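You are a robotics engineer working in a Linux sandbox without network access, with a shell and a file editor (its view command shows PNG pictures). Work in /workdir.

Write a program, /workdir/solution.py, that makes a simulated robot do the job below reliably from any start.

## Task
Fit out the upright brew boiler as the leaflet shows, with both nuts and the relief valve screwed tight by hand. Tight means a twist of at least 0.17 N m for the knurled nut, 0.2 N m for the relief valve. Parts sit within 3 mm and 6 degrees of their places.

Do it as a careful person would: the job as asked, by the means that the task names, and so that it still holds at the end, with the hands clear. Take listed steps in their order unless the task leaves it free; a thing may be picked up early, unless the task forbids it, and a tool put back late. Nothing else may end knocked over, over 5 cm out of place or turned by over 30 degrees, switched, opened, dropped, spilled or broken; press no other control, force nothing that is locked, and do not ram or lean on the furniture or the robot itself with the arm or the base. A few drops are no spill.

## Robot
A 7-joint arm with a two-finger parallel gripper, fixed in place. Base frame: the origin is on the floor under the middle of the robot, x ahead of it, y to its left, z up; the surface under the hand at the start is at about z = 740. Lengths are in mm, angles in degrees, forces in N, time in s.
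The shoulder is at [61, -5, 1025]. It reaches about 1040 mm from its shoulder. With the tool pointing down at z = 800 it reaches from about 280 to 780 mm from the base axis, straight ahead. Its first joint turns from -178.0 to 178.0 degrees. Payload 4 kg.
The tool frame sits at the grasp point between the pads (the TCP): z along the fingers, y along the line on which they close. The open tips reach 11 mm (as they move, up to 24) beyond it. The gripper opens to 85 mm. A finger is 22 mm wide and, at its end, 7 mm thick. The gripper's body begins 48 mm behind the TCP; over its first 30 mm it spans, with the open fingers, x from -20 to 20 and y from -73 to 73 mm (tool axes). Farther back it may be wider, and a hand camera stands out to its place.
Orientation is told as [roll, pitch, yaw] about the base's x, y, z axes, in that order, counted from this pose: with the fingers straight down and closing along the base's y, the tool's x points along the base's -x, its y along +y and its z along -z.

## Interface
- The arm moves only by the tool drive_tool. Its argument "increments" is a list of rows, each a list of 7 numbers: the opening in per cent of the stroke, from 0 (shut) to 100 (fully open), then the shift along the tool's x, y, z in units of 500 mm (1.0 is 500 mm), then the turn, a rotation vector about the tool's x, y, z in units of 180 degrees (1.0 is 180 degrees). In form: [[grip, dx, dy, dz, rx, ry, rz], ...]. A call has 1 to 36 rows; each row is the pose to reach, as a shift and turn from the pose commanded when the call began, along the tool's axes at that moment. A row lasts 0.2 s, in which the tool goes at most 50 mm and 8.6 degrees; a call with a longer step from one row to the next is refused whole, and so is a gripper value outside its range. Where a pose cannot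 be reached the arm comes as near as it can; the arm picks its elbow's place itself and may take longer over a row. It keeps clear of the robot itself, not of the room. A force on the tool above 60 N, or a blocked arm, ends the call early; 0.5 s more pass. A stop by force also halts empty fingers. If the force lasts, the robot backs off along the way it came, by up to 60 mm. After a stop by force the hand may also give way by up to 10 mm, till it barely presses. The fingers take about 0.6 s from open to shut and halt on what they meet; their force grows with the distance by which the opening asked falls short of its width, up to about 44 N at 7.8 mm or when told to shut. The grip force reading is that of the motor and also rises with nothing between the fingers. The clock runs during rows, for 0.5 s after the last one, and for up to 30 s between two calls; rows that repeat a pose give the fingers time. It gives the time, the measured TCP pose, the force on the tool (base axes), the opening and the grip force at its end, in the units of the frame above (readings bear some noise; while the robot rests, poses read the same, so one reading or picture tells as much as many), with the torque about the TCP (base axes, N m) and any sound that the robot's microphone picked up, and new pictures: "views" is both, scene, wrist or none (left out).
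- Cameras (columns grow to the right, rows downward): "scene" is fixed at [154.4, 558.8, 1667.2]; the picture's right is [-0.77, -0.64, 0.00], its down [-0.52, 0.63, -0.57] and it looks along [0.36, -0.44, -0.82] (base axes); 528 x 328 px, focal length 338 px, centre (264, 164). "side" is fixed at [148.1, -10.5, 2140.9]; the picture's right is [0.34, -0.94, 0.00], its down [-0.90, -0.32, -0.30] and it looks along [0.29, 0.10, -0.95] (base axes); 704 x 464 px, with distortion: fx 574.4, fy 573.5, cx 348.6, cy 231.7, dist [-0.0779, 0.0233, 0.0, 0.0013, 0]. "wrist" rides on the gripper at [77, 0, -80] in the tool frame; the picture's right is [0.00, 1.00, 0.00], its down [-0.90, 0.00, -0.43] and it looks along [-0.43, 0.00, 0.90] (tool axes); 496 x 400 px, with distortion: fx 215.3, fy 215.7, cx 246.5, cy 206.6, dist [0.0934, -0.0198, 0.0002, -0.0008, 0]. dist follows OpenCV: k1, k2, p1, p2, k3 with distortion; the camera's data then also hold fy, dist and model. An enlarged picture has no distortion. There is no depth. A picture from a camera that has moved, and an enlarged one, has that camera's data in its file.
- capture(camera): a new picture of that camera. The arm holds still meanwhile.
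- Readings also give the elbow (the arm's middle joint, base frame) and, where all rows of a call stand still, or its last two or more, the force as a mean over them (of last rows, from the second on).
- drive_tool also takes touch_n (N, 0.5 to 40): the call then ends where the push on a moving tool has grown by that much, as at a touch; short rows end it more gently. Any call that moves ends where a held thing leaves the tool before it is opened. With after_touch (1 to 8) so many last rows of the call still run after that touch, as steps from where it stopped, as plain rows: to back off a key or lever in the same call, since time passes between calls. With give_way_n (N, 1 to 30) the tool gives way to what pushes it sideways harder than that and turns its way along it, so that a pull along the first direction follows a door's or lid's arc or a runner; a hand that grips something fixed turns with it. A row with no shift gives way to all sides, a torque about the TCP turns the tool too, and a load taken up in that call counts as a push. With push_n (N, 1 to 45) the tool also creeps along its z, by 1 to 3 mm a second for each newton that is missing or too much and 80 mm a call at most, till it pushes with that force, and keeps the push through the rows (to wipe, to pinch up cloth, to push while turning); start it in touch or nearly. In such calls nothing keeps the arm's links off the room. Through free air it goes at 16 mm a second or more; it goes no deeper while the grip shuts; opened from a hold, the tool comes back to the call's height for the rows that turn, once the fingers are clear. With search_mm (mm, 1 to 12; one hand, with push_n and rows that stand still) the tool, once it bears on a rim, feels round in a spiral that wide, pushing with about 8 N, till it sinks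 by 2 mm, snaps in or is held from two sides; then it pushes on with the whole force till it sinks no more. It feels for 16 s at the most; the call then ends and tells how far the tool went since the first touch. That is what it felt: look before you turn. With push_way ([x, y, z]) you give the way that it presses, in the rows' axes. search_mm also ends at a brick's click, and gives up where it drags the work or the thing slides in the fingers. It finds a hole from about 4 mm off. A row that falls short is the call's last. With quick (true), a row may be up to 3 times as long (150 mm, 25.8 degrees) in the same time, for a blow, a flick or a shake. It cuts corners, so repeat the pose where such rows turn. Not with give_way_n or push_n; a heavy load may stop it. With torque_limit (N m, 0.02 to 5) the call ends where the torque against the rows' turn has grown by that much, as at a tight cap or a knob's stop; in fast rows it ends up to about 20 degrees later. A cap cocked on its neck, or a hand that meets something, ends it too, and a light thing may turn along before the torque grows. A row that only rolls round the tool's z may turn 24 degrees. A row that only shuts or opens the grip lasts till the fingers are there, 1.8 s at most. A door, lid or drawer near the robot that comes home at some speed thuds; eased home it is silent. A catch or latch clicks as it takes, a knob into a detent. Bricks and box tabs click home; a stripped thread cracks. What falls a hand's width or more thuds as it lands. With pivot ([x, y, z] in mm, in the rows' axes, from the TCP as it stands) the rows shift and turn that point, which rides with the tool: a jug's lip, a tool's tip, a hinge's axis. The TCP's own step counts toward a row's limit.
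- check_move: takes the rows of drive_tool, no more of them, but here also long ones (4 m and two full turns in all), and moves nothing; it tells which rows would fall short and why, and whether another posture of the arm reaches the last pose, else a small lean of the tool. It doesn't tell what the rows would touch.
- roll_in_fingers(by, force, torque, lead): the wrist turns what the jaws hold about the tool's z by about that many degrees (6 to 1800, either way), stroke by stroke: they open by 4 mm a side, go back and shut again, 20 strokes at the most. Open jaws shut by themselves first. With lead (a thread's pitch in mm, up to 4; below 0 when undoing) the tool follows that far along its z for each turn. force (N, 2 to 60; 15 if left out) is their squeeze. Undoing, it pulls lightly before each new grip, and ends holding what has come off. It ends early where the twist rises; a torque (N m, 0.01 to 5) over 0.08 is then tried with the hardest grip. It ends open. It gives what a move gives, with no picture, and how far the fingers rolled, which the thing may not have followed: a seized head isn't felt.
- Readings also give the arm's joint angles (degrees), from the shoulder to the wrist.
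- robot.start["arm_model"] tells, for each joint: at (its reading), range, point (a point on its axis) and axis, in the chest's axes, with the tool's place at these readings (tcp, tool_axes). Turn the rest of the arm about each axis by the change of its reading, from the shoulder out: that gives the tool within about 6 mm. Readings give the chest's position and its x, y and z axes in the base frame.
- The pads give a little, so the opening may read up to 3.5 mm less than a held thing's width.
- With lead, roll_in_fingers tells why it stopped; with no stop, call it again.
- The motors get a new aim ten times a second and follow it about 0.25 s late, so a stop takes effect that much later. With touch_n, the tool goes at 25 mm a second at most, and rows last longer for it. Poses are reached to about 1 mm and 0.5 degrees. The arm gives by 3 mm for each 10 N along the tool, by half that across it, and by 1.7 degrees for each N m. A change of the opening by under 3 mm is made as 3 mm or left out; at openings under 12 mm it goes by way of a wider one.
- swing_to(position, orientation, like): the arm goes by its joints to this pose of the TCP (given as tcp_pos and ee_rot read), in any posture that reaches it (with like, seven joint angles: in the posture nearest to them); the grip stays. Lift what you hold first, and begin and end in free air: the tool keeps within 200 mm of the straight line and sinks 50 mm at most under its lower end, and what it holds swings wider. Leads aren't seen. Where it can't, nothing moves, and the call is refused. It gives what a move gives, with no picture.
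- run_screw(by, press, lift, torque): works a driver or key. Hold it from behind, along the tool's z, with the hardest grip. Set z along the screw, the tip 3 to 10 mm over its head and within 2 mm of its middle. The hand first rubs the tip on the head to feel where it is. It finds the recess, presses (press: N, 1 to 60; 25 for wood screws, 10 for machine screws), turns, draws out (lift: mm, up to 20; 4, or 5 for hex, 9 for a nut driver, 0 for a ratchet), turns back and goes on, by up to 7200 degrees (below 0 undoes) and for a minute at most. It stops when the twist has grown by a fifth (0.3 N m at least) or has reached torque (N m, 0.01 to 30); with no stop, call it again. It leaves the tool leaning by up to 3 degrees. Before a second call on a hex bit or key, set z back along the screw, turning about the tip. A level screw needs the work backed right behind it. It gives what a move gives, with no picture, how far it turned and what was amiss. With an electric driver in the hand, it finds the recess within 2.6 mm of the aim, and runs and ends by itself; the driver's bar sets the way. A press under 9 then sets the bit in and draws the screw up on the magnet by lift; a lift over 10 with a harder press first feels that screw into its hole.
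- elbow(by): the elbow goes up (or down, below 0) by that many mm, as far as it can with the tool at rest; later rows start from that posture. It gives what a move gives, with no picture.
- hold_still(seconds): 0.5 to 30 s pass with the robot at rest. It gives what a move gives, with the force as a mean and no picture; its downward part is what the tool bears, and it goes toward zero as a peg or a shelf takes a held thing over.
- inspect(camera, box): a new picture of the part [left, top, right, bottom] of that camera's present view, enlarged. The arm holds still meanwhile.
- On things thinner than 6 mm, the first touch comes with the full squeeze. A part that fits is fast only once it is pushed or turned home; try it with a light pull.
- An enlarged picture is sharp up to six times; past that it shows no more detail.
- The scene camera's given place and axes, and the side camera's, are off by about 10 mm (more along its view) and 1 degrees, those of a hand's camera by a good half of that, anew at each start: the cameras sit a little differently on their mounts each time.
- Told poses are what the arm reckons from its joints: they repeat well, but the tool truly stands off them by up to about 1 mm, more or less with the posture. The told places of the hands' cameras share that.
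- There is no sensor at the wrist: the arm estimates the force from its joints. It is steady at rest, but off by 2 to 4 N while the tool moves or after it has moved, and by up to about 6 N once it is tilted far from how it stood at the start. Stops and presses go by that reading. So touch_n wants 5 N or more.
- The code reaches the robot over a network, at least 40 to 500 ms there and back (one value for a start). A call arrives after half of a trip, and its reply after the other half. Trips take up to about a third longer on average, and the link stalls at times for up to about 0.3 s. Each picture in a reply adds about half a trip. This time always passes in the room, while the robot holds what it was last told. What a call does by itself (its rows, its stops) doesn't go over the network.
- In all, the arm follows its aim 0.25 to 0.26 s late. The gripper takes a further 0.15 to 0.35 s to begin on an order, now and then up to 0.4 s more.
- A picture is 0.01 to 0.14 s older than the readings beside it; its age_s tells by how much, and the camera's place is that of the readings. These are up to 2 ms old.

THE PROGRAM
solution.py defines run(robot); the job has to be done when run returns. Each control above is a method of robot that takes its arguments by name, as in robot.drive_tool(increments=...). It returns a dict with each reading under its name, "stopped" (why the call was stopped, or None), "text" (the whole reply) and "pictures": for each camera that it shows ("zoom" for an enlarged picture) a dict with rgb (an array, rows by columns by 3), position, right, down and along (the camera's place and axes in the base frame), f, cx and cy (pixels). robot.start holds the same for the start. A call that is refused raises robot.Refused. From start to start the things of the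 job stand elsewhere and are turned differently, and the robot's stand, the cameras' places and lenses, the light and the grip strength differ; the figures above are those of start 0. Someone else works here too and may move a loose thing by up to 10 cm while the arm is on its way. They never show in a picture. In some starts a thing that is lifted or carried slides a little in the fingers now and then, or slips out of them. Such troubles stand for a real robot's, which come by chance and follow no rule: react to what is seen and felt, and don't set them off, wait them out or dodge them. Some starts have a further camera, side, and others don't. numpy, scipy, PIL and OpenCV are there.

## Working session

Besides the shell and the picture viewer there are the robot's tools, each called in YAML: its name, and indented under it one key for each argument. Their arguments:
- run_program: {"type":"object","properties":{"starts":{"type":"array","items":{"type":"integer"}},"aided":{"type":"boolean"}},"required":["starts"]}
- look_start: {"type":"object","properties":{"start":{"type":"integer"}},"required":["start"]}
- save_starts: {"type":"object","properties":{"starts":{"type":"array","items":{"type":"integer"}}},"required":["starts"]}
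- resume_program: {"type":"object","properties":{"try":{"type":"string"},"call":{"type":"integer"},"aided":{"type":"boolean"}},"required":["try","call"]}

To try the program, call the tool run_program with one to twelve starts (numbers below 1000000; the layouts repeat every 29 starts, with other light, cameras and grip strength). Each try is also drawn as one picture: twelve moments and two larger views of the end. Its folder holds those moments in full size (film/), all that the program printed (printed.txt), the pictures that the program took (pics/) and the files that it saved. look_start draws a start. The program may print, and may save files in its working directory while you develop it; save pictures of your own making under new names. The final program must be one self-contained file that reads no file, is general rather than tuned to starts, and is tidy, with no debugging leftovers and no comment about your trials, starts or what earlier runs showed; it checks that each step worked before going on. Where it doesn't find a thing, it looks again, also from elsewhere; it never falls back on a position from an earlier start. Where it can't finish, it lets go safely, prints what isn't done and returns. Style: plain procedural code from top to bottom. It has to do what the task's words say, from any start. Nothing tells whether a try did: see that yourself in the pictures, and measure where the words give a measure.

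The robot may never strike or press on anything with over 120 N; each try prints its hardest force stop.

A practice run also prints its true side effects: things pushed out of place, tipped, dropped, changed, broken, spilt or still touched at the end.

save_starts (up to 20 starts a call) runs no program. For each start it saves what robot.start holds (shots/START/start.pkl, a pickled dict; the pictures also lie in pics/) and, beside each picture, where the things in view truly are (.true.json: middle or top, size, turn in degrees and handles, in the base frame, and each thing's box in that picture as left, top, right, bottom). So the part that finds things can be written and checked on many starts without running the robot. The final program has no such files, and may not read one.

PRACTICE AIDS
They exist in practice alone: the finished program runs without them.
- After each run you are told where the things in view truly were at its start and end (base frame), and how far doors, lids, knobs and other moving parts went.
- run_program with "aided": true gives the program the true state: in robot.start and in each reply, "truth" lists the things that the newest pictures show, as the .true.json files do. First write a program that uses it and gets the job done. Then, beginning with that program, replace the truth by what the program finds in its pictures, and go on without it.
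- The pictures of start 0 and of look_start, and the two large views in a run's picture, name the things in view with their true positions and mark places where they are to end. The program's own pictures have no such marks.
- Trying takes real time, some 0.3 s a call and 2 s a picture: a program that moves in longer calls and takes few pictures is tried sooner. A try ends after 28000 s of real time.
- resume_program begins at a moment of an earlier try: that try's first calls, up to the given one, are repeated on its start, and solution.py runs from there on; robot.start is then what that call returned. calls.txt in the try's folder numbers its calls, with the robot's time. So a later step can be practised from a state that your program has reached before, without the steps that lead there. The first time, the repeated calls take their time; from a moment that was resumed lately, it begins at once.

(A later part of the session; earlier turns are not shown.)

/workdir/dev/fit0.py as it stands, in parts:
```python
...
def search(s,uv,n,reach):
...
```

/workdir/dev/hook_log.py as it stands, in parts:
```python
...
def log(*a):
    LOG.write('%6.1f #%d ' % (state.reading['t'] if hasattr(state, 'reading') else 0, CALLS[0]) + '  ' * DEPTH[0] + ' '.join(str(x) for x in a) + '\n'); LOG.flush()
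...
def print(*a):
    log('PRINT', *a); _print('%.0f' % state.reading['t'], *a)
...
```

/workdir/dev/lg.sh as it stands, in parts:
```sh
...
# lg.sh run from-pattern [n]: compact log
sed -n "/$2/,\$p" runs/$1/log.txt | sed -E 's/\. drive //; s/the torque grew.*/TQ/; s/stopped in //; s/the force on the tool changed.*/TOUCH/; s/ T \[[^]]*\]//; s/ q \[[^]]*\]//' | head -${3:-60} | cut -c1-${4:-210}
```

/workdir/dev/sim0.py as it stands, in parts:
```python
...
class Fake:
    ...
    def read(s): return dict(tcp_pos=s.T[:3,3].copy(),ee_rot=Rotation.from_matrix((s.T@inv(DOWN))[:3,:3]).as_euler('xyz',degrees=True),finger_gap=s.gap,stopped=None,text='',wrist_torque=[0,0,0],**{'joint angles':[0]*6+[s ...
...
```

run_program:
  starts: [9,10,8,11,14,15,19,0]
  aided: true

```text
start 9: the program ran to its end; ended at 1802 s after 678 calls; force stops 0; side effects: wb nut1 is still touched; picture: runs/012_start9/film.png
truly, at the start (base frame, mm): upright brew boiler middle [708.0, -25.0, 816.0], turned -98.0 degrees; flange gasket middle [740.0, 299.0, 757.0], turned -99.0 degrees; coiled heating element middle [735.0, -270.0, 762.0], turned -115.0 degrees; thermostat probe middle [622.0, -200.0, 787.0], turned -86.0 degrees; copper washer middle [725.0, 215.0, 757.0], turned -99.0 degrees; knurled nut middle [552.0, 265.0, 746.0], turned 28.0 degrees; knurled nut middle [625.0, 106.0, 746.0], turned 128.0 degrees; relief valve middle [583.0, -220.0, 760.0], turned 102.0 degrees; kitting board middle [581.0, -253.0, 790.0], turned -86.0 degrees
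truly, at the end (base frame, mm): upright brew boiler middle [709.0, -24.0, 816.0], turned -98.0 degrees; flange gasket middle [713.0, -3.0, 867.0], turned -99.0 degrees; coiled heating element middle [712.0, -3.0, 833.0], turned -98.0 degrees; thermostat probe middle [622.0, -200.0, 787.0], turned -86.0 degrees; copper washer middle [725.0, 215.0, 757.0], turned -99.0 degrees; knurled nut middle [552.0, 265.0, 746.0], turned 28.0 degrees; knurled nut middle [748.0, -8.0, 884.0], turned 101.0 degrees; relief valve middle [583.0, -220.0, 760.0], turned 102.0 degrees; leaflet middle [991.0, 49.0, 873.0], turned -85.0 degrees; kitting board middle [690.0, 261.0, 748.0], turned -99.0 degrees; kitting board middle [580.0, -253.0, 790.0], turned -86.0 degrees
139 Trouble with the heating element: the fingers did not close on the heating element.
209 Trouble with the heating element: the fingers did not close on the heating element.
278 Trouble with the heating element: the fingers did not close on the heating element.
348 Trouble with the heating element: the fingers did not close on the heating element.
794 Trouble with the first nut: the first nut does not get tight.
1092 Trouble with the first nut: the first nut does not get tight.
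1412 Trouble with the first nut: the first nut does not get tight.
1735 Trouble with the first nut: the first nut does not get tight.
2, in install
    tighten(name)
    ~~~~~~~^^^^^^
  File "solution.py", line 1501, in g
    try: r = f(*a, **k)
             ~^^^^^^^^^
  File "solution.py", line 1378, in tighten
    halted = turn_hand(ramp(0, 28 - angle, quick) + ramp(28 - angle, -angle, 4) + [-angle] * 3, leaning,
                       torque_limit=0.9)
  File "solution.py", line 1354, in turn_hand
    return drive([start @ frame((0, 0, -angle / 360), (0, 0, -angle)) for angle in angles], **limits)
  File "solution.py", line 374, in drive
    state.reading = state.robot.drive_tool(increments=rows, **limits)
                    ~~~~~~~~~~~~~~~~~~~~~~^^^^^^^^^^^^^^^^^^^^^^^^^^^
  File "solution.py", line 1488, in call
    if r.get('t', 0) > GUARD or CALLS[0] > 2000: raise KeyboardInterrupt('time guard')
                                                 ^^^^^^^^^^^^^^^^^^^^^^^^^^^^^^^^^^^^^
KeyboardInterrupt: time guard

start 10: the program ran to its end; ended at 1801 s after 784 calls; force stops 0; side effects: none; picture: runs/012_start10/film.png
truly, at the start (base frame, mm): upright brew boiler middle [615.0, 193.0, 816.0], turned 84.0 degrees; flange gasket middle [663.0, 448.0, 757.0], turned -103.0 degrees; coiled heating element middle [528.0, 51.0, 762.0], turned -26.0 degrees; thermostat probe middle [624.0, -82.0, 787.0], turned -101.0 degrees; copper washer middle [641.0, 365.0, 757.0], turned -103.0 degrees; knurled nut middle [392.0, 372.0, 746.0], turned 76.0 degrees; knurled nut middle [431.0, 268.0, 746.0], turned -77.0 degrees; relief valve middle [498.0, -185.0, 760.0], turned -123.0 degrees
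truly, at the end (base frame, mm): upright brew boiler middle [612.0, 191.0, 816.0], turned 84.0 degrees; flange gasket middle [610.0, 169.0, 867.0], turned 84.0 degrees; coiled heating element middle [610.0, 169.0, 833.0], turned -97.0 degrees; thermostat probe middle [624.0, -82.0, 787.0], turned -101.0 degrees; copper washer middle [641.0, 365.0, 757.0], turned -103.0 degrees; knurled nut middle [573.0, 173.0, 884.0], turned 158.0 degrees; knurled nut middle [645.0, 165.0, 884.0], turned 19.0 degrees; relief valve middle [498.0, -185.0, 760.0], turned -123.0 degrees; leaflet middle [858.0, 245.0, 873.0], turned -96.0 degrees; kitting board middle [610.0, 414.0, 748.0], turned -103.0 degrees; kitting board middle [570.0, -122.0, 790.0], turned -101.0 degrees
200 Trouble with the first nut: the part left the fingers.
500 Trouble with the first nut: the first nut does not get tight.
780 Trouble with the first nut: the first nut does not get tight.
1051 Trouble with the first nut: the first nut does not get tight.
1304 Trouble with the first nut: the first nut does not get tight.
1579 Trouble with the first nut: the first nut does not get tight.
)
             ~^^^^^^^^^
  File "solution.py", line 1432, in install
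    tighten(name)
    ~~~~~~~^^^^^^
  File "solution.py", line 1501, in g
    try: r = f(*a, **k)
             ~^^^^^^^^^
  File "solution.py", line 1387, in tighten
    turn_hand(ramp(0, back, quick), leaning)
    ~~~~~~~~~^^^^^^^^^^^^^^^^^^^^^^^^^^^^^^^
  File "solution.py", line 1354, in turn_hand
    return drive([start @ frame((0, 0, -angle / 360), (0, 0, -angle)) for angle in angles], **limits)
  File "solution.py", line 374, in drive
    state.reading = state.robot.drive_tool(increments=rows, **limits)
                    ~~~~~~~~~~~~~~~~~~~~~~^^^^^^^^^^^^^^^^^^^^^^^^^^^
  File "solution.py", line 1488, in call
    if r.get('t', 0) > GUARD or CALLS[0] > 2000: raise KeyboardInterrupt('time guard')
                                                 ^^^^^^^^^^^^^^^^^^^^^^^^^^^^^^^^^^^^^
KeyboardInterrupt: time guard

start 8: the program ran to its end; ended at 1801 s after 716 calls; force stops 0; side effects: none; picture: runs/012_start8/film.png
truly, at the start (base frame, mm): upright brew boiler middle [534.0, 34.0, 816.0], turned -124.0 degrees; flange gasket middle [662.0, 328.0, 757.0], turned -93.0 degrees; coiled heating element middle [631.0, -179.0, 790.0], turned 27.0 degrees; thermostat probe middle [564.0, -177.0, 787.0], turned -86.0 degrees; copper washer middle [655.0, 244.0, 757.0], turned -93.0 degrees; knurled nut middle [511.0, 285.0, 750.0], turned 68.0 degrees; knurled nut middle [456.0, 238.0, 746.0], turned -151.0 degrees; relief valve middle [340.0, -173.0, 752.0], turned 2.0 degrees
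truly, at the end (base frame, mm): upright brew boiler middle [533.0, 35.0, 816.0], turned -124.0 degrees; flange gasket middle [545.0, 53.0, 867.0], turned -124.0 degrees; coiled heating element middle [545.0, 54.0, 833.0], turned 56.0 degrees; thermostat probe middle [563.0, -177.0, 787.0], turned -86.0 degrees; copper washer middle [655.0, 244.0, 757.0], turned -93.0 degrees; knurled nut middle [515.0, 73.0, 884.0], turned 109.0 degrees; knurled nut middle [575.0, 33.0, 884.0], turned 68.0 degrees; relief valve middle [340.0, -173.0, 752.0], turned 2.0 degrees; kitting board middle [616.0, 285.0, 748.0], turned -93.0 degrees; leaflet middle [819.0, -45.0, 873.0], turned -86.0 degrees; kitting board middle [522.0, -230.0, 790.0], turned -86.0 degrees
427 Trouble with the first nut: the first nut does not get tight.
704 Trouble with the first nut: the first nut does not get tight.
1030 Trouble with the first nut: the first nut does not get tight.
1340 Trouble with the first nut: the first nut does not get tight.
1687 Trouble with the second nut: the second nut does not get tight.
^^^^^
  File "solution.py", line 1501, in g
    try: r = f(*a, **k)
             ~^^^^^^^^^
  File "solution.py", line 1432, in install
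    tighten(name)
    ~~~~~~~^^^^^^
  File "solution.py", line 1501, in g
    try: r = f(*a, **k)
             ~^^^^^^^^^
  File "solution.py", line 1372, in tighten
    settle(run[0])
    ~~~~~~^^^^^^^^
  File "solution.py", line 408, in settle
    drive(between(tool(), goal, 15) + [goal])
    ~~~~~^^^^^^^^^^^^^^^^^^^^^^^^^^^^^^^^^^^^
  File "solution.py", line 374, in drive
    state.reading = state.robot.drive_tool(increments=rows, **limits)
                    ~~~~~~~~~~~~~~~~~~~~~~^^^^^^^^^^^^^^^^^^^^^^^^^^^
  File "solution.py", line 1488, in call
    if r.get('t', 0) > GUARD or CALLS[0] > 2000: raise KeyboardInterrupt('time guard')
                                                 ^^^^^^^^^^^^^^^^^^^^^^^^^^^^^^^^^^^^^
KeyboardInterrupt: time guard

start 11: the program ran to its end; ended at 1805 s after 670 calls; force stops 0; side effects: wb nut0 is still touched; picture: runs/012_start11/film.png
truly, at the start (base frame, mm): upright brew boiler middle [734.0, 93.0, 816.0], turned 11.0 degrees; flange gasket middle [631.0, 360.0, 757.0], turned -100.0 degrees; coiled heating element middle [552.0, 37.0, 790.0], turned 44.0 degrees; thermostat probe middle [729.0, -91.0, 787.0], turned -100.0 degrees; copper washer middle [613.0, 277.0, 757.0], turned -100.0 degrees; knurled nut middle [505.0, 382.0, 754.0], turned -94.0 degrees; knurled nut middle [547.0, 236.0, 751.0], turned 135.0 degrees; relief valve middle [537.0, -107.0, 752.0], turned -38.0 degrees; kitting board middle [676.0, -133.0, 790.0], turned -100.0 degrees
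truly, at the end (base frame, mm): upright brew boiler middle [732.0, 92.0, 816.0], turned 11.0 degrees; flange gasket middle [710.0, 88.0, 867.0], turned 11.0 degrees; coiled heating element middle [711.0, 88.0, 833.0], turned 11.0 degrees; thermostat probe middle [729.0, -91.0, 787.0], turned -100.0 degrees; copper washer middle [613.0, 277.0, 757.0], turned -100.0 degrees; knurled nut middle [717.0, 53.0, 884.0], turned -159.0 degrees; knurled nut middle [704.0, 123.0, 884.0], turned 107.0 degrees; relief valve middle [537.0, -107.0, 752.0], turned -38.0 degrees; kitting board middle [676.0, -133.0, 790.0], turned -100.0 degrees; leaflet middle [992.0, 65.0, 873.0], turned -86.0 degrees; kitting board middle [580.0, 323.0, 748.0], turned -100.0 degrees
466 Trouble with the first nut: the first nut does not get tight.
1232 Trouble with the second nut: the second nut does not get tight.
1521 Trouble with the second nut: the second nut does not get tight.
2, in install
    tighten(name)
    ~~~~~~~^^^^^^
  File "solution.py", line 1501, in g
    try: r = f(*a, **k)
             ~^^^^^^^^^
  File "solution.py", line 1378, in tighten
    halted = turn_hand(ramp(0, 28 - angle, quick) + ramp(28 - angle, -angle, 4) + [-angle] * 3, leaning,
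                       torque_limit=0.9)
  File "solution.py", line 1354, in turn_hand
    return drive([start @ frame((0, 0, -angle / 360), (0, 0, -angle)) for angle in angles], **limits)
  File "solution.py", line 374, in drive
    state.reading = state.robot.drive_tool(increments=rows, **limits)
                    ~~~~~~~~~~~~~~~~~~~~~~^^^^^^^^^^^^^^^^^^^^^^^^^^^
  File "solution.py", line 1488, in call
    if r.get('t', 0) > GUARD or CALLS[0] > 2000: raise KeyboardInterrupt('time guard')
                                                 ^^^^^^^^^^^^^^^^^^^^^^^^^^^^^^^^^^^^^
KeyboardInterrupt: time guard

start 14: the program ran to its end; ended at 1800 s after 796 calls; force stops 0; side effects: wb nut1 is still touched; picture: runs/012_start14/film.png
truly, at the start (base frame, mm): upright brew boiler middle [652.0, 90.0, 816.0], turned 128.0 degrees; flange gasket middle [624.0, 392.0, 757.0], turned -68.0 degrees; coiled heating element middle [479.0, -109.0, 790.0], turned -155.0 degrees; thermostat probe middle [634.0, -210.0, 787.0], turned -114.0 degrees; copper washer middle [653.0, 312.0, 757.0], turned -68.0 degrees; knurled nut middle [511.0, 307.0, 754.0], turned 59.0 degrees; knurled nut middle [532.0, 233.0, 752.0], turned 38.0 degrees; relief valve middle [459.0, -10.0, 752.0], turned 132.0 degrees; kitting board middle [573.0, -237.0, 790.0], turned -114.0 degrees
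truly, at the end (base frame, mm): upright brew boiler middle [653.0, 90.0, 816.0], turned 128.0 degrees; flange gasket middle [666.0, 73.0, 867.0], turned -52.0 degrees; coiled heating element middle [667.0, 73.0, 833.0], turned 127.0 degrees; thermostat probe middle [634.0, -210.0, 787.0], turned -114.0 degrees; copper washer middle [653.0, 312.0, 757.0], turned -68.0 degrees; knurled nut middle [638.0, 51.0, 884.0], turned -127.0 degrees; knurled nut middle [695.0, 95.0, 904.0], turned 63.0 degrees; relief valve middle [459.0, -10.0, 752.0], turned 132.0 degrees; leaflet middle [897.0, 112.0, 873.0], turned -91.0 degrees; kitting board middle [600.0, 334.0, 748.0], turned -68.0 degrees; kitting board middle [573.0, -237.0, 790.0], turned -114.0 degrees
408 Trouble with the first nut: the first nut does not get tight.
702 Trouble with the first nut: the first nut does not get tight.
980 Trouble with the first nut: the first nut does not get tight.
1230 Trouble with the first nut: the first nut does not get tight.
1457 Trouble with the first nut: the first nut does not get tight.
1720 Trouble with the first nut: the first nut does not get tight.
1734 Trouble with the second nut: the fingers did not close on the second nut.
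~~^^^^^^
  File "solution.py", line 1501, in g
    try: r = f(*a, **k)
             ~^^^^^^^^^
  File "solution.py", line 1430, in install
    put_in(name)
    ~~~~~~^^^^^^
  File "solution.py", line 1501, in g
    try: r = f(*a, **k)
             ~^^^^^^^^^
  File "solution.py", line 1322, in put_in
    settle(way[0])
    ~~~~~~^^^^^^^^
  File "solution.py", line 408, in settle
    drive(between(tool(), goal, 15) + [goal])
    ~~~~~^^^^^^^^^^^^^^^^^^^^^^^^^^^^^^^^^^^^
  File "solution.py", line 374, in drive
    state.reading = state.robot.drive_tool(increments=rows, **limits)
                    ~~~~~~~~~~~~~~~~~~~~~~^^^^^^^^^^^^^^^^^^^^^^^^^^^
  File "solution.py", line 1488, in call
    if r.get('t', 0) > GUARD or CALLS[0] > 2000: raise KeyboardInterrupt('time guard')
                                                 ^^^^^^^^^^^^^^^^^^^^^^^^^^^^^^^^^^^^^
KeyboardInterrupt: time guard

start 15: the program ran to its end; ended at 880 s after 450 calls; force stops 0; side effects: none; picture: runs/012_start15/film.png
truly, at the start (base frame, mm): upright brew boiler middle [563.0, 42.0, 816.0], turned -50.0 degrees; flange gasket middle [619.0, 322.0, 757.0], turned -92.0 degrees; coiled heating element middle [769.0, -274.0, 790.0], turned -82.0 degrees; thermostat probe middle [684.0, -165.0, 787.0], turned -87.0 degrees; copper washer middle [613.0, 237.0, 757.0], turned -92.0 degrees; knurled nut middle [426.0, 338.0, 746.0], turned 103.0 degrees; knurled nut middle [473.0, 261.0, 752.0], turned 47.0 degrees; relief valve middle [641.0, -161.0, 760.0], turned -110.0 degrees; kitting board middle [574.0, 279.0, 748.0], turned -92.0 degrees
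truly, at the end (base frame, mm): upright brew boiler middle [563.0, 42.0, 816.0], turned -50.0 degrees; flange gasket middle [549.0, 59.0, 867.0], turned -51.0 degrees; coiled heating element middle [527.0, -253.0, 766.0], turned 139.0 degrees; thermostat probe middle [684.0, -165.0, 787.0], turned -87.0 degrees; copper washer middle [613.0, 237.0, 757.0], turned -92.0 degrees; knurled nut middle [426.0, 338.0, 746.0], turned 103.0 degrees; knurled nut middle [473.0, 261.0, 752.0], turned 47.0 degrees; relief valve middle [641.0, -161.0, 760.0], turned -110.0 degrees; kitting board middle [642.0, -218.0, 790.0], turned -87.0 degrees; brass elbow middle [860.0, -436.0, 752.0], turned 154.0 degrees; brass elbow middle [860.0, -485.0, 752.0], turned -160.0 degrees; brass elbow middle [910.0, -436.0, 752.0], turned -32.0 degrees
36 Looking again: the boiler was not found.
74 Looking again: the boiler was not found.
112 Looking again: the boiler was not found.
112 Trouble with the gasket: the gasket was not found.
155 Looking again: the boiler was not found.
194 Looking again: the boiler was not found.
254 Looking again: the boiler was not seen clearly.
254 Trouble with the gasket: the gasket was not found.
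291 Looking again: the boiler was not found.
350 Looking again: the boiler was not seen clearly.
594 Trouble with the heating element: the heating element did not come to stand.
597 Trouble with the heating element: the part left the fingers.
669 Trouble with the heating element: the fingers did not close on the heating element.
740 Trouble with the heating element: the fingers did not close on the heating element.
809 Trouble with the heating element: the fingers did not close on the heating element.
876 Trouble with the heating element: the fingers did not close on the heating element.
880 Not done: heating element, first nut, second nut, thermostat probe, copper washer, relief valve.

start 19: the program ran to its end; ended at 1805 s after 656 calls; force stops 0; side effects: none; picture: runs/012_start19/film.png
truly, at the start (base frame, mm): upright brew boiler middle [734.0, 108.0, 816.0], turned -23.0 degrees; flange gasket middle [704.0, 355.0, 757.0], turned -90.0 degrees; coiled heating element middle [557.0, 19.0, 790.0], turned 160.0 degrees; thermostat probe middle [748.0, -204.0, 787.0], turned -126.0 degrees; copper washer middle [701.0, 270.0, 757.0], turned -90.0 degrees; knurled nut middle [567.0, 439.0, 746.0], turned -14.0 degrees; knurled nut middle [481.0, 284.0, 746.0], turned -128.0 degrees; relief valve middle [634.0, -147.0, 760.0], turned -24.0 degrees; kitting board middle [660.0, 310.0, 748.0], turned -90.0 degrees
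truly, at the end (base frame, mm): upright brew boiler middle [733.0, 108.0, 816.0], turned -23.0 degrees; flange gasket middle [712.0, 116.0, 867.0], turned -23.0 degrees; coiled heating element middle [712.0, 116.0, 833.0], turned 157.0 degrees; thermostat probe middle [748.0, -204.0, 787.0], turned -126.0 degrees; copper washer middle [701.0, 270.0, 757.0], turned -90.0 degrees; knurled nut middle [727.0, 149.0, 884.0], turned -136.0 degrees; knurled nut middle [481.0, 284.0, 746.0], turned -128.0 degrees; relief valve middle [634.0, -147.0, 760.0], turned -24.0 degrees; kitting board middle [660.0, 310.0, 748.0], turned -90.0 degrees
58 Looking again: the boiler was not seen clearly.
500 Trouble with the first nut: the first nut does not get tight.
813 Trouble with the first nut: the first nut does not get tight.
1130 Trouble with the first nut: the first nut does not get tight.
1457 Trouble with the first nut: the first nut does not get tight.
1776 Trouble with the first nut: the first nut does not get tight.
~~^^^^^^
  File "solution.py", line 1501, in g
    try: r = f(*a, **k)
             ~^^^^^^^^^
  File "solution.py", line 980, in survey
    pictures = sweep(*rows)
  File "solution.py", line 950, in sweep
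    travel(within_reach(frame((x, y, 1070), (0, 0, yaw + heading((x, y)) / 3)) @ DOWN))
    ~~~~~~^^^^^^^^^^^^^^^^^^^^^^^^^^^^^^^^^^^^^^^^^^^^^^^^^^^^^^^^^^^^^^^^^^^^^^^^^^^^^
  File "solution.py", line 485, in travel
    drive(path + [goal])
    ~~~~~^^^^^^^^^^^^^^^
  File "solution.py", line 374, in drive
    state.reading = state.robot.drive_tool(increments=rows, **limits)
                    ~~~~~~~~~~~~~~~~~~~~~~^^^^^^^^^^^^^^^^^^^^^^^^^^^
  File "solution.py", line 1488, in call
    if r.get('t', 0) > GUARD or CALLS[0] > 2000: raise KeyboardInterrupt('time guard')
                                                 ^^^^^^^^^^^^^^^^^^^^^^^^^^^^^^^^^^^^^
KeyboardInterrupt: time guard

start 0: the program ran to its end; ended at 1566 s after 761 calls; force stops 0; side effects: none; picture: runs/012_start0/film.png
truly, at the start (base frame, mm): upright brew boiler middle [588.0, 162.0, 816.0], turned 21.0 degrees; flange gasket middle [574.0, 465.0, 757.0], turned -77.0 degrees; coiled heating element middle [607.0, -189.0, 790.0], turned 31.0 degrees; thermostat probe middle [628.0, -14.0, 787.0], turned -86.0 degrees; copper washer middle [591.0, 382.0, 757.0], turned -77.0 degrees; knurled nut middle [351.0, 418.0, 746.0], turned 62.0 degrees; knurled nut middle [393.0, 314.0, 746.0], turned 101.0 degrees; relief valve middle [586.0, 0.0, 760.0], turned -164.0 degrees; kitting board middle [587.0, -67.0, 790.0], turned -86.0 degrees
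truly, at the end (base frame, mm): upright brew boiler middle [640.0, 192.0, 816.0], turned -119.0 degrees; flange gasket middle [650.0, 212.0, 867.0], turned 61.0 degrees; coiled heating element middle [650.0, 212.0, 833.0], turned -119.0 degrees; thermostat probe middle [650.0, 212.0, 869.0], turned 61.0 degrees; copper washer middle [621.0, 156.0, 869.0], turned 154.0 degrees; knurled nut middle [619.0, 229.0, 884.0], turned -74.0 degrees; knurled nut middle [683.0, 194.0, 884.0], turned -38.0 degrees; relief valve middle [621.0, 156.0, 895.0], turned -30.0 degrees; leaflet middle [858.0, 161.0, 873.0], turned -89.0 degrees; kitting board middle [587.0, -67.0, 790.0], turned -86.0 degrees; kitting board middle [542.0, 411.0, 748.0], turned -77.0 degrees
762 Trouble with the relief valve: the relief valve would not stand up.
971 Trouble with the relief valve: stopped in row 6: the held thing left the tool; the commanded pose is now the measured one.
1004 Looking again: the boiler was not found.
1100 Trouble with the relief valve: the relief valve is not seen in its place.
1133 Looking again: the boiler was not found.
1257 Trouble with the relief valve: the relief valve is not seen in its place.
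1290 Looking again: the boiler was not found.
1434 Trouble with the relief valve: stopped in row 9: the held thing left the tool; the commanded pose is now the measured one.
1467 Looking again: the boiler was not found.
1566 The boiler is fitted out.
```

```bash
cd /workdir && cat > dev/tw.py <<'EOF'
import re,sys
for run in sys.argv[1:]:
    L=open('/workdir/runs/%s/log.txt'%run).read().split('\n'); out=[]
    print('==',run)
    for k,l in enumerate(L):
        if '> tighten' in l: out.append('\n'+l.split('> tighten')[1][-6:]+':')
        if 'torque_limit' in l and k+1<len(L):
            T=lambda x:float(re.search(r' T \[[^,]*, [^,]*, ([^\]]*)\]',x).group(1))
            try: out.append('%d%s'%(round(100*(T(l)-T(L[k+1]))),'!' if 'stopped' in l else ''))
            except Exception: pass
    print(' '.join(out))
EOF
python3 dev/tw.py 012_start{9,10,8,11,14,19,0}
```

```text
== 012_start9

st nut: -4 3 -13 -2 21 -3 -2 1 4 -1 4 6 2 1 7 10 10 8 
st nut: 13 19 7 18 6 9 26 -4 13 -3 30 11 30 0 17 9 1 31 
st nut: -7 14 -1 13 8 3 11 15 5 7 8 -2 5 16 8 2 1 1 
st nut: 7 -4 -11 -9 -6 -11 -3 -5 -9 2 -2 -9 2 -2 3 12 -4 17 
st nut:
== 012_start10

st nut: 10 -2 1 -4 0 -1 -2 1 11 -7 -5 3 18 11 7 6 8 5 
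st nut: 10 7 1 6 5 13 10 4 8 3 5 14 9 16 24 -1 3 14 
st nut: 14 8 17 3 7 -3 11 26 14 39 -9 21 16 21 -2 15 13 1 
st nut: 20 18 16 24 -1 21 19 26 -10 17 31 -2 40 12 23 12 31 11 
st nut: 11 19 30 14 18 22 14 10 3 6 24 21 22 27 13 4 10 9 
nd nut: -9 8 -3 0 -2 -8 4 1 10 6 8 1 3 9
== 012_start8

st nut: -6 10 6 -13 1 1 2 -2 -1 20 10 22 14 16 22 22 13 30 
st nut: 31 11 29 7 21 32 -11 17 28 -1 8 17 21 6 10 18 -2 1 
st nut: 2 -6 -5 -4 5 1 -2 5 4 -14 3 7 -10 8 3 6 4 -7 
st nut: 7 -5 -12 1 2 6 -3 10 -6 -4 12 5 6 17 8 13 6 11 
st nut: 23 26 
nd nut: 1 -7 4 5 8 2 0 -8 1 24 1 16 19 12 0 6 -2 5 
nd nut: -6 6 0 0
== 012_start11

st nut: 8 2 13 -10 -12 -2 -2 13 -1 11 25 2 18 13 9 14 2 -7 
st nut: -12 -11 -11 -4 3 15 -2 7 8 8 -3 1 0 13 6 6 23 34 
nd nut: 0 -3 -1 0 6 16 -10 1 2 3 2 5 19 5 15 10 13 18 
nd nut: 14 12 26 -4 27 -3 24 -5 36 -1 19 15 20 8 9 24 5 25 
nd nut: 18 7 9 18 7 8 10 2 2 1 11 -4 3 7
== 012_start14

st nut: -1 -2 -4 -5 -5 3 -3 -2 -6 10 -11 -9 -15 -10 8 2 3 -5 
st nut: -1 8 9 15 17 10 -1 15 8 16 4 16 15 9 15 19 14 9 
st nut: 15 13 13 25 -2 14 19 15 22 13 16 10 29 1 15 24 -15 19 
st nut: 19 7 26 -6 18 16 17 25 0 26 2 21 13 21 20 22 32 -9 
st nut: 24 9 24 14 25 -15 27 -11 24 4 30 17 28 17 22 16 23 -2 
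st nut: 18 25 -1 6 22 26 14 23 -6 22 15 16 19 10 15 21 17 20
== 012_start19

st nut: 1 7 -13 -1 11 1 7 6 -3 6 5 10 12 12 11 15 6 5 
st nut: -3 6 0 0 -10 -8 -11 -8 -8 -5 -8 -9 -7 2 -7 -1 -2 -5 
st nut: -2 -4 -8 -5 2 -5 -1 -3 -4 -4 -3 -1 -2 -2 -2 -1 3 0 
st nut: 1 -4 -6 -1 3 0 2 1 -5 12 3 -1 1 7 5 3 8 11 
st nut: 2 1 5 10 1 11 9 3 2 15 16 8 7 8 6 6 13 10
== 012_start0

st nut: -2 -2 -3 -7 -3 -9 6 9 3 44 -2 26 27 
nd nut: 0 5 -1 2 5 4 10 -2 -18 36 20 20 48 13 31 25 
 valve: -3 -5 12 -14 15 -4 27 1 16 18 
 valve: 12 30 36 
 valve: -6 -7 25 27 30 
 valve: 6 24 43 8 20 17 
 valve: 19 26 27
```

```bash
cd /workdir && sed -n '/> tighten first nut/,/PRINT/p' runs/012_start8/log.txt | sed -E 's/\. drive //; s/the torque grew.*/TQ/; s/stopped in //' | cut -c1-230 | sed -n 50,80p; echo; sed -n '/> tighten relief/,/PRINT/p' runs/012_start0/log.txt | sed -E 's/\. drive //; s/the torque grew.*/TQ/; s/stopped in //' | cut -c1-230 | sed -n 1,70p
```

```text
 305.5 #143     n=1 g=33.0  -> [576.2, 32.5, 903.5] [0.0, 0.0, 66.4] gap 33.5 F [-0.2, -0.1, -0.8] T [0.01, -0.15, -0.08] q [ 42  58  82  86 -57  86 -73]  
 306.8 #144     n=10 g=33.0  -> [577.1, 32.1, 903.6] [-0.1, 0.3, -59.3] gap 33.5 F [-0.8, -0.3, 0.0] T [0.09, -0.11, 0.04] q [-32  64 -85  82  63  89  72]  
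 310.6 #145     n=1 g=0.0  -> [576.9, 32.4, 903.9] [-0.1, 0.2, -59.4] gap 24.7 F [0.0, -0.3, 0.7] T [0.27, -0.27, 0.06] q [-32  64 -84  82  63  89  72]  
 312.1 #146     n=19 g=0.0 {'torque_limit': 0.9} -> [576.4, 33.1, 903.5] [0.0, 0.0, 66.9] gap 24.7 F [1.0, -1.1, -0.8] T [0.04, -0.07, 0.12] q [ 39  51  70  86 -48  77 -79]  
 318.9 #147     n=1 g=33.0  -> [576.5, 33.1, 903.5] [0.0, -0.1, 66.4] gap 33.5 F [1.1, 0.3, -0.6] T [-0.02, 0.09, 0.02] q [ 39  51  70  86 -48  77 -79]  
 320.0 #148     n=10 g=33.0  -> [576.9, 31.8, 903.5] [-0.1, 0.0, -59.0] gap 33.5 F [-0.3, 0.3, 0.4] T [-0.06, -0.14, -0.08] q [-30  54 -69  82  51  78  79]  
 323.8 #149     n=2 g=33.0  -> [577.2, 33.0, 904.1] [-0.2, 0.0, -59.7] gap 33.5 F [-1.3, -1.6, 0.6] T [0.21, -0.24, 0.01] q [-29  54 -69  82  51  78  79]  
 324.9 #150     n=1 g=0.0  -> [577.0, 32.9, 904.1] [-0.2, 0.0, -59.8] gap 24.7 F [-0.6, -1.3, 0.6] T [0.07, 0.0, -0.08] q [-29  54 -69  82  51  78  79]  
 326.3 #151     n=19 g=0.0 {'torque_limit': 0.9} -> [577.1, 34.0, 904.1] [0.2, -0.2, 66.9] gap 24.7 F [-0.1, 1.8, 1.1] T [0.17, -0.25, 0.16] q [ 42  60  85  86 -60  88 -72]  
 334.0 #152     n=1 g=33.0  -> [577.0, 33.9, 904.0] [0.2, -0.2, 66.8] gap 33.5 F [0.1, 0.2, -0.3] T [0.18, -0.01, -0.06] q [ 42  60  85  86 -60  88 -72]  
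 335.5 #153     n=10 g=33.0  -> [577.1, 33.1, 904.1] [0.2, 0.0, -59.8] gap 33.5 F [-0.6, 0.9, 1.9] T [-0.12, -0.22, -0.08] q [-32  62 -82  82  61  86  72]  
 339.3 #154     n=1 g=0.0  -> [576.9, 33.4, 904.1] [0.1, 0.0, -59.9] gap 24.7 F [-2.0, -0.1, 3.6] T [-0.15, -0.19, -0.1] q [-32  62 -81  82  61  86  72]  
 340.6 #155     n=19 g=0.0 {'torque_limit': 0.9} -> [576.9, 33.6, 904.2] [0.1, 0.1, 66.5] gap 24.7 F [-2.3, 0.9, 3.5] T [-0.1, -0.33, 0.1] q [ 40  53  74  85 -51  80 -78]  
 348.8 #156     n=1 g=33.0  -> [576.8, 33.6, 904.0] [0.1, 0.1, 65.9] gap 33.5 F [-1.6, 0.9, 0.7] T [-0.08, -0.17, -0.04] q [ 40  53  74  85 -51  80 -78]  
 350.0 #157     n=10 g=33.0  -> [576.8, 33.4, 904.9] [-0.1, 0.2, -58.8] gap 33.5 F [-0.2, 0.3, 0.1] T [0.11, 0.02, -0.06] q [-29  53 -66  82  48  76  81]  
 353.9 #158     n=2 g=33.0  -> [577.6, 32.4, 903.5] [0.2, -0.1, -59.6] gap 33.5 F [-1.0, 0.7, 0.3] T [0.09, -0.1, 0.0] q [-29  52 -66  83  48  76  80]  
 355.0 #159     n=1 g=0.0  -> [577.4, 32.4, 903.6] [0.1, -0.1, -59.6] gap 24.7 F [-2.0, -0.3, 2.3] T [0.1, 0.04, -0.05] q [-29  52 -66  83  48  76  80]  
 356.4 #160     n=19 g=0.0 {'torque_limit': 0.9} -> [577.2, 34.7, 903.5] [-0.2, -0.1, 66.4] gap 24.7 F [-3.7, 0.4, 0.1] T [0.17, -0.22, 0.16] q [ 43  62  88  86 -62  90 -71]  
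 363.1 #161     n=1 g=33.0  -> [577.5, 32.4, 902.4] [-0.2, -0.1, 66.4] gap 33.5 F [-0.3, 0.1, 0.4] T [0.11, -0.01, 0.0] q [ 42  62  88  86 -62  90 -71]  
 364.4 #162     n=10 g=33.0  -> [578.1, 31.7, 904.2] [0.2, -0.2, -59.6] gap 33.5 F [-0.6, 0.9, 0.7] T [-0.17, -0.09, 0.01] q [-31  60 -79  82  59  84  74]  
 368.1 #163     n=2 g=33.0  -> [576.2, 33.8, 903.1] [-0.2, 0.2, -59.2] gap 33.3 F [-0.6, 0.7, 1.2] T [-0.16, -0.12, -0.02] q [-31  60 -79  82  59  85  74]  
 369.3 #164     n=2 g=33.0  -> [577.3, 32.0, 904.4] [0.1, -0.2, -59.8] gap 33.5 F [1.1, 0.5, 0.5] T [-0.11, 0.14, 0.04] q [-31  60 -79  82  59  84  74]  
 370.4 #165     n=1 g=0.0  -> [577.4, 32.1, 904.4] [0.1, -0.2, -59.8] gap 24.7 F [0.9, 0.5, 0.4] T [0.01, -0.12, 0.09] q [-31  60 -79  82  59  84  74]  
 371.8 #166     n=19 g=0.0 {'torque_limit': 0.9} -> [576.9, 33.6, 904.1] [0.0, 0.1, 66.7] gap 24.7 F [-2.6, 1.5, 0.6] T [0.04, 0.37, 0.17] q [ 41  54  76  86 -52  81 -76]  
 378.9 #167     n=1 g=33.0  -> [577.6, 32.4, 904.2] [0.0, 0.1, 66.6] gap 33.3 F [0.3, 0.7, -0.2] T [-0.11, 0.1, -0.05] q [ 41  54  76  85 -52  81 -76]  
 380.3 #168     n=10 g=33.0  -> [577.9, 31.4, 905.0] [0.1, -0.2, -59.3] gap 33.3 F [0.3, -0.1, 0.1] T [0.03, -0.01, 0.04] q [-28  51 -63  82  46  75  82]  
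 384.1 #169     n=2 g=33.0  -> [577.1, 33.4, 903.4] [0.0, -0.2, -59.5] gap 33.3 F [0.7, 0.8, 1.5] T [-0.06, 0.04, 0.07] q [-28  51 -63  83  46  74  82]  
 385.3 #170     n=2 g=33.0  -> [576.7, 32.9, 904.1] [-0.3, 0.2, -59.5] gap 33.3 F [1.1, 0.2, 0.8] T [-0.03, 0.1, 0.09] q [-28  51 -63  82  46  75  82]  
 386.4 #171     n=1 g=0.0  -> [577.0, 33.1, 904.1] [-0.3, 0.2, -59.5] gap 24.7 F [2.2, 1.0, 0.6] T [0.04, -0.2, 0.1] q [-28  51 -63  82  46  75  82]  
 387.8 #172     n=19 g=0.0 {'torque_limit': 0.9} -> [576.4, 32.9, 903.7] [0.0, -0.2, 67.0] gap 24.7 F [0.6, 2.0, -0.6] T [-0.19, -0.09, 0.14] q [ 36  47  62  86 -42  73 -83]  
 394.2 #173     n=1 g=33.0  -> [576.5, 32.9, 903.7] [0.2, -0.1, 66.4] gap 33.3 F [1.4, 1.7, 1.0] T [-0.25, 0.13, -0.08] q [ 36  47  62  85 -42  73 -84]  

 826.0 #423   > tighten relief valve
 826.0 #424     n=1 g=32.0  -> [625.7, 175.9, 954.9] [0.5, -0.6, 95.9] gap 30.4 F [-0.2, 1.3, 0.6] T [-0.06, 0.0, -0.12] q [  -1   49  -43   58   31   83 -119]  
 827.0 #425     n=31 g=32.0  -> [625.1, 175.5, 947.8] [0.1, 0.1, -45.4] gap 30.4 F [1.4, 0.4, -0.8] T [-0.02, 0.11, -0.24] q [ -9  63 -80  59  62  96  85]  
 833.9 #426     n=3 g=32.0  -> [624.2, 176.1, 923.1] [0.1, 0.1, -45.5] gap 30.4 F [1.8, 0.5, -0.5] T [0.09, 0.35, 0.08] q [ -9  64 -79  62  62  93  83]  
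 835.1 #427     n=2 g=32.0  -> [626.5, 176.3, 923.8] [-0.2, -0.2, -45.9] gap 30.4 F [0.3, 1.0, 0.2] T [-0.26, 0.01, -0.12] q [ -9  64 -79  61  63  93  83]  
 836.1 #428     n=2 g=32.0  -> [624.9, 175.7, 922.2] [-0.2, -0.2, -45.9] gap 30.4 F [1.1, -0.7, 0.2] T [0.16, 0.09, -0.08] q [ -9  65 -80  62  64  94  83]  
 837.1 #429     n=1 g=0.0  -> [625.6, 176.3, 922.5] [0.0, -0.2, -45.9] gap 22.9 F [2.4, 1.2, 0.8] T [0.05, -0.05, -0.11] q [ -9  65 -80  62  64  93  82]  
 838.4 #430     n=19 g=0.0 {'torque_limit': 0.9} -> [625.5, 176.1, 921.4] [-0.1, -0.1, 80.3] gap 22.9 F [-0.4, 1.3, 0.3] T [-0.1, -0.02, 0.05] q [ 45  58  72  66 -54  89 -85]  
 843.6 #431     n=1 g=32.0  -> [625.5, 176.1, 921.5] [-0.1, -0.1, 80.3] gap 31.7 F [-0.1, 1.5, 0.3] T [-0.11, 0.0, 0.08] q [ 45  58  72  66 -54  89 -85]  
 844.8 #432     n=10 g=32.0  -> [625.0, 175.6, 922.8] [0.0, -0.2, -45.8] gap 31.7 F [1.7, 1.0, 2.3] T [-0.18, 0.28, -0.09] q [ -6  57 -61  62  48  84  89]  
 848.7 #433     n=1 g=0.0  -> [625.2, 176.1, 922.7] [0.0, -0.2, -45.8] gap 22.4 F [3.1, 1.7, 1.9] T [-0.11, 0.26, -0.17] q [ -6  57 -61  62  48  84  89]  
 849.9 #434     n=19 g=0.0 {'torque_limit': 0.9} -> [625.4, 175.9, 921.5] [-0.1, 0.2, 80.3] gap 22.4 F [0.6, 0.5, -0.3] T [0.04, 0.1, -0.11] q [ 44  54  63  65 -47  85 -89]  
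 856.1 #435     n=1 g=32.0  -> [625.5, 175.9, 921.5] [-0.1, 0.2, 80.3] gap 32.3 F [2.1, -0.3, 0.7] T [0.07, 0.34, -0.06] q [ 44  54  63  65 -47  85 -89]  
 857.9 #436     n=10 g=32.0  -> [625.7, 176.1, 923.2] [0.0, -0.1, -45.5] gap 32.3 F [-0.1, -0.4, 1.9] T [0.13, 0.02, -0.17] q [ -7  58 -65  62  51  86  88]  
 861.9 #437     n=1 g=0.0  -> [625.3, 176.5, 922.3] [0.0, 0.0, -45.6] gap 22.4 F [1.5, 0.5, 2.4] T [0.08, 0.08, -0.12] q [ -7  58 -65  62  51  86  88]  
 863.2 #438     n=19 g=0.0 {'torque_limit': 0.9} -> [625.5, 175.4, 921.5] [-0.2, 0.2, 80.2] gap 22.4 F [1.8, -3.9, 1.1] T [0.11, -0.06, 0.05] q [ 44  55  66  66 -49  86 -88]  
 868.6 #439     n=1 g=32.0  -> [624.9, 176.5, 922.0] [0.1, -0.2, 80.2] gap 32.3 F [0.0, 0.0, 0.5] T [-0.07, 0.18, -0.07] q [ 44  55  65  65 -49  86 -88]  
 869.8 #440     n=10 g=32.0  -> [624.8, 176.3, 923.3] [-0.2, 0.0, -45.3] gap 32.3 F [0.7, 0.6, -0.2] T [0.16, 0.15, -0.04] q [ -7  58 -64  62  50  86  89]  
 873.7 #441     n=1 g=0.0  -> [625.3, 176.2, 923.1] [-0.1, 0.0, -45.4] gap 22.9 F [2.4, 1.6, 0.0] T [0.19, 0.06, -0.03] q [ -7  58 -64  62  50  86  89]  
 875.0 #442     n=19 g=0.0 {'torque_limit': 0.9} -> [625.3, 175.6, 922.1] [-0.2, 0.1, 79.9] gap 22.9 F [3.3, -1.4, 1.0] T [-0.2, 0.37, -0.04] q [ 44  54  63  65 -47  85 -89]  
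 880.4 #443     n=1 g=32.0  -> [625.0, 176.4, 922.3] [-0.2, 0.1, 80.4] gap 31.7 F [0.8, 1.1, -0.2] T [-0.06, 0.18, 0.1] q [ 44  54  63  65 -47  84 -89]  
 881.6 #444     n=10 g=32.0  -> [625.0, 175.8, 922.7] [0.2, -0.2, -45.4] gap 31.7 F [0.8, 0.9, 1.4] T [-0.1, 0.22, -0.01] q [ -7  58 -65  62  51  86  88]  
 885.7 #445     n=1 g=0.0  -> [624.9, 176.3, 922.4] [0.1, -0.1, -45.5] gap 22.9 F [1.5, 1.5, 1.3] T [-0.12, 0.15, 0.0] q [ -7  58 -65  62  51  86  88]  
 887.0 #446     n=19 g=0.0 {'torque_limit': 0.9} -> [625.0, 175.5, 921.6] [-0.2, 0.1, 80.1] gap 22.9 F [0.6, -2.6, 0.4] T [0.11, -0.02, -0.01] q [ 44  56  66  66 -49  86 -88]  
 892.5 #447     n=1 g=32.0  -> [624.8, 176.1, 922.5] [-0.2, 0.0, 80.1] gap 31.9 F [-0.6, 2.0, -0.2] T [-0.17, -0.11, -0.16] q [ 44  55  66  66 -49  86 -88]  
 893.7 #448     n=10 g=32.0  -> [625.3, 176.0, 922.6] [0.0, -0.1, -45.3] gap 31.9 F [0.1, 0.5, -0.8] T [-0.03, 0.14, -0.11] q [ -7  58 -64  62  50  85  89]  
 897.6 #449     n=1 g=0.0  -> [625.2, 176.3, 922.6] [0.0, 0.0, -45.3] gap 22.9 F [0.1, 0.7, -0.5] T [0.01, 0.08, -0.07] q [ -7  58 -64  62  50  85  89]  
 898.8 #450     n=19 g=0.0 {'torque_limit': 0.9} -> [625.2, 175.7, 921.7] [-0.2, 0.1, 80.4] gap 22.9 F [-2.3, -2.4, 1.2] T [0.33, -0.26, -0.14] q [ 44  55  64  66 -47  85 -88]  
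 904.2 #451     n=1 g=32.0  -> [624.9, 176.4, 922.0] [-0.2, 0.1, 80.4] gap 31.7 F [-1.9, -0.8, 1.1] T [0.2, -0.19, -0.1] q [ 44  55  64  66 -47  85 -88]  
 905.5 #452     n=10 g=32.0  -> [624.5, 176.4, 922.4] [0.1, -0.2, -45.3] gap 31.7 F [-0.7, 1.9, 1.6] T [-0.2, 0.0, 0.07] q [ -7  57 -63  63  49  84  89]  
 909.4 #453     n=2 g=32.0  -> [625.4, 175.8, 923.5] [-0.4, 0.4, -46.0] gap 31.7 F [-1.2, 0.9, -0.3] T [-0.11, -0.08, 0.0] q [ -6  58 -62  61  48  85  89]  
 910.4 #454     n=1 g=0.0  -> [625.6, 176.0, 923.7] [-0.3, 0.4, -46.0] gap 22.4 F [-0.7, 1.2, 0.4] T [-0.16, -0.11, 0.0] q [ -6  58 -62  61  48  85  89]  
 911.7 #455     n=19 g=0.0 {'torque_limit': 0.9} -> [625.5, 176.0, 923.3] [0.2, -0.1, 80.5] gap 22.9 F [-2.6, 2.1, 1.8] T [-0.07, 0.19, 0.22] q [ 43  54  62  65 -46  85 -89]  
 920.5 #456     n=1 g=32.0  -> [625.6, 175.9, 923.4] [0.2, -0.1, 80.0] gap 31.7 F [0.0, 0.2, 0.7] T [0.01, 0.0, -0.05] q [ 43  54  62  65 -46  85 -90]  
 921.7 #457     n=10 g=32.0  -> [625.6, 174.9, 924.0] [-0.1, 0.1, -45.6] gap 31.7 F [0.3, 1.6, -0.8] T [-0.16, 0.17, 0.03] q [ -7  58 -63  62  49  85  89]  
 925.6 #458     n=2 g=32.0  -> [625.6, 176.6, 922.6] [-0.1, 0.1, -45.9] gap 31.7 F [0.1, 1.7, -0.8] T [-0.18, 0.05, 0.02] q [ -7  58 -63  62  49  85  89]  
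 926.7 #459     n=1 g=0.0  -> [625.2, 176.2, 922.7] [-0.2, 0.1, -45.8] gap 22.9 F [-1.9, -0.1, 1.1] T [-0.28, 0.24, -0.06] q [ -7  58 -63  62  49  85  89]  
 927.9 #460     n=11 g=0.0 {'torque_limit': 0.9} -> [625.3, 176.4, 922.5] [0.0, -0.2, -85.8] gap 22.9 F [-0.8, 0.3, -0.4] T [-0.11, 0.06, -0.16] q [ -5  54 -54  62  42  82  52]  
 931.1 #461     n=1 g=32.0  -> [625.3, 176.4, 922.5] [0.0, -0.2, -85.8] gap 31.7 F [-1.1, 1.0, -1.3] T [-0.04, -0.27, -0.17] q [ -5  54 -54  62  42  82  52]  
 932.4 #462     n=2 g=32.0  -> [625.7, 176.3, 922.7] [0.1, 0.2, -45.6] gap 31.7 F [-0.4, 1.6, 0.4] T [-0.28, 0.04, -0.04] q [ -8  61 -72  62  56  89  86]  
 933.6 #463     n=1 g=0.0  -> [624.4, 176.7, 922.5] [-0.2, 0.2, -45.6] gap 22.9 F [-2.3, -1.1, 1.7] T [-0.08, -0.06, 0.22] q [ -8  61 -72  62  56  89  86]  
 934.8 #464     n=19 g=0.0 {'torque_limit': 0.9} -> [623.6, 175.1, 923.2] [0.4, 0.3, 80.5] gap 22.4 F [-4.8, -1.0, 4.2] T [-0.38, 0.72, 0.22] q [ 45  57  70  65 -52  89 -86]  
 942.5 #465     n=1 g=32.0  -> [623.6, 175.1, 923.3] [0.4, 0.3, 80.5] gap 32.3 F [3.0, 2.3, -0.4] T [-0.39, 0.45, 0.06] q [ 45  57  70  65 -52  89 -86]  
 944.1 #466     n=10 g=32.0  -> [625.6, 177.1, 922.9] [0.2, 0.1, -45.6] gap 32.3 F [-0.4, 0.2, 2.4] T [-0.06, -0.05, -0.01] q [ -7  57 -62  62  48  84  89]  
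 948.0 #467     n=2 g=32.0  -> [625.1, 176.7, 922.6] [-0.3, 0.2, -45.8] gap 32.8 F [1.5, 3.2, 2.5] T [-0.03, -0.02, -0.08] q [ -6  57 -62  62  48  85  89]  
 949.1 #468     n=1 g=0.0  -> [627.0, 176.8, 923.4] [0.1, 0.2, -46.0] gap 22.9 F [4.1, 3.9, 0.6] T [0.07, -0.01, -0.12] q [ -6  57 -62  62  48  85  89]  
 950.3 #469     n=19 g=0.0 {'torque_limit': 0.9} -> [627.4, 176.5, 922.5] [-0.2, 0.1, 80.2] gap 21.1 F [5.7, 1.3, 0.5] T [0.05, -0.19, 0.06] q [ 43  54  63  65 -46  85 -89]  
 958.4 #470     n=1 g=32.0  -> [627.5, 176.5, 922.5] [-0.1, 0.1, 80.2] gap 32.3 F [-0.2, 0.1, 0.5] T [0.01, 0.02, -0.12] q [ 43  54  63  65 -46  85 -89]  
 960.0 #471     n=10 g=32.0  -> [627.8, 175.6, 926.2] [0.4, -0.1, -45.6] gap 32.3 F [3.7, 2.6, 0.9] T [-0.11, -0.02, -0.06] q [ -7  58 -66  62  51  86  88]  
 964.0 #472     n=2 g=32.0  -> [626.0, 177.8, 923.4] [0.2, -0.3, -45.9] gap 32.8 F [5.0, 2.4, 2.8] T [0.19, 0.09, 0.0] q [ -7  58 -66  62  51  86  87]  
 965.0 #473     n=2 g=32.0  -> [625.9, 177.4, 923.4] [0.3, 0.0, -45.4] gap 33.2 F [6.0, 4.1, 2.7] T [0.29, -0.01, -0.02] q [ -7  59 -66  62  51  86  88]  
 966.0 #474     n=2 g=32.0  -> [625.4, 176.6, 923.5] [0.0, 0.3, -45.5] gap 33.2 F [6.0, 4.9, 3.9] T [0.21, -0.05, -0.1] q [ -7  59 -66  62  51  86  88]  
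 967.0 #475     n=1 g=0.0  -> [624.0, 173.9, 923.9] [-0.4, 0.1, -45.8] gap 22.4 F [4.4, 0.9, 5.8] T [0.1, 0.37, -0.01] q [ -7  59 -66  62  51  87  88]  
 968.2 #476     n=19 g=0.0 {'torque_limit': 0.9} -> [625.3, 170.5, 920.6] [0.3, -0.4, -173.5] gap 0.0 F [0.4, 0.7, 2.5] T [0.12, 0.14, -0.06] q [ 31  46  30  64 -21  75   3] row 6: the held thing left the tool; the commanded pose 
 971.4 #476   PRINT Trouble with the relief valve: row 6: the held thing left the tool; the commanded pose is now the measured one.
1038.0 #520   > tighten relief valve
1038.0 #521     n=1 g=32.0  -> [429.3, -349.3, 1069.2] [0.0, -0.2, 90.5] gap 32.3 F [1.4, 0.2, 0.8] T [-0.06, 0.2, -0.02] q [-17  32  50  67 -24  91 -28]  
1047.5 #522     n=34 g=32.0  -> [604.3, 159.2, 947.7] [0.2, 0.0, -46.6] gap 32.3 F [-0.3, 0.3, 0.9] T [-0.02, 0.09, -0.04] q [ 12  40  -7  68   5  73 114]  
1055.0 #523     n=3 g=32.0  -> [604.8, 158.7, 922.7] [-0.2, 0.0, -46.7] gap 32.3 F [1.8, -0.2, -1.0] T [0.07, 0.23, 0.03] q [ 12  41  -7  70   5  70 114]  
1056.2 #524     n=2 g=32.0  -> [603.9, 159.4, 923.0] [-0.2, -0.1, -46.7] gap 32.3 F [2.1, -0.5, -0.2] T [0.19, 0.19, 0.02] q [ 12  41  -7  70   5  69 114]  
1057.3 #525     n=1 g=0.0  -> [603.9, 159.4, 923.1] [-0.2, -0.1, -46.7] gap 22.9 F [2.5, -0.3, -0.3] T [0.26, 0.01, 0.11] q [ 12  41  -7  70   5  69 114]  
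1058.9 #526     n=19 g=0.0 {'torque_limit': 0.9} -> [604.1, 159.2, 923.2] [-0.1, -0.2, 79.8] gap 22.9 F [1.5, 1.1, 5.1] T [0.05, -0.09, 0.03] q [ 46  54  68  72 -49  84 -84]  
1066.9 #527     n=1 g=32.0  -> [604.2, 159.3, 921.8] [-0.1, -0.1, 79.2] gap 31.9 F [-0.8, 1.4, 1.8] T [-0.11, -0.14, -0.09] q [ 47  54  68  72 -49  84 -84]  
1068.0 #528     n=10 g=32.0  -> [604.2, 159.3, 923.4] [0.1, 0.0, -46.7] gap 31.7 F [-0.1, -0.5, 1.3] T [0.12, -0.04, -0.09] q [-11  56 -66  69  50  83  85]  
1071.9 #529     n=2 g=32.0  -> [603.5, 158.8, 922.1] [0.1, 0.0, -46.8] gap 31.9 F [0.6, 0.2, 0.2] T [0.01, 0.0, -0.11] q [-11  56 -66  69  50  83  85]  
1073.0 #530     n=1 g=0.0  -> [604.0, 159.2, 922.4] [0.1, 0.0, -46.9] gap 22.9 F [2.4, 2.3, 0.2] T [0.16, -0.26, -0.03] q [-11  56 -66  69  50  83  85]  
1074.2 #531     n=19 g=0.0 {'torque_limit': 0.9} -> [601.6, 158.9, 922.4] [0.3, 0.1, 79.4] gap 22.4 F [-4.5, -1.4, 2.0] T [0.27, 0.24, 0.39] q [ 48  56  73  72 -53  87 -82]  
1082.9 #532     n=1 g=32.0  -> [601.6, 158.9, 922.3] [0.2, 0.0, 79.4] gap 32.3 F [0.4, -0.5, -0.1] T [0.16, 0.16, 0.09] q [ 48  56  73  72 -53  87 -82]  
1084.6 #533     n=10 g=32.0  -> [603.4, 158.7, 922.0] [0.1, -0.1, -46.6] gap 32.3 F [-0.9, 0.5, 1.7] T [0.07, -0.22, -0.15] q [-12  58 -70  69  54  85  83]  
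1088.3 #534     n=2 g=32.0  -> [604.0, 159.4, 922.9] [0.1, -0.2, -46.8] gap 32.3 F [-0.5, -0.1, 1.6] T [0.04, -0.05, -0.1] q [-12  58 -70  69  54  85  83]  
```

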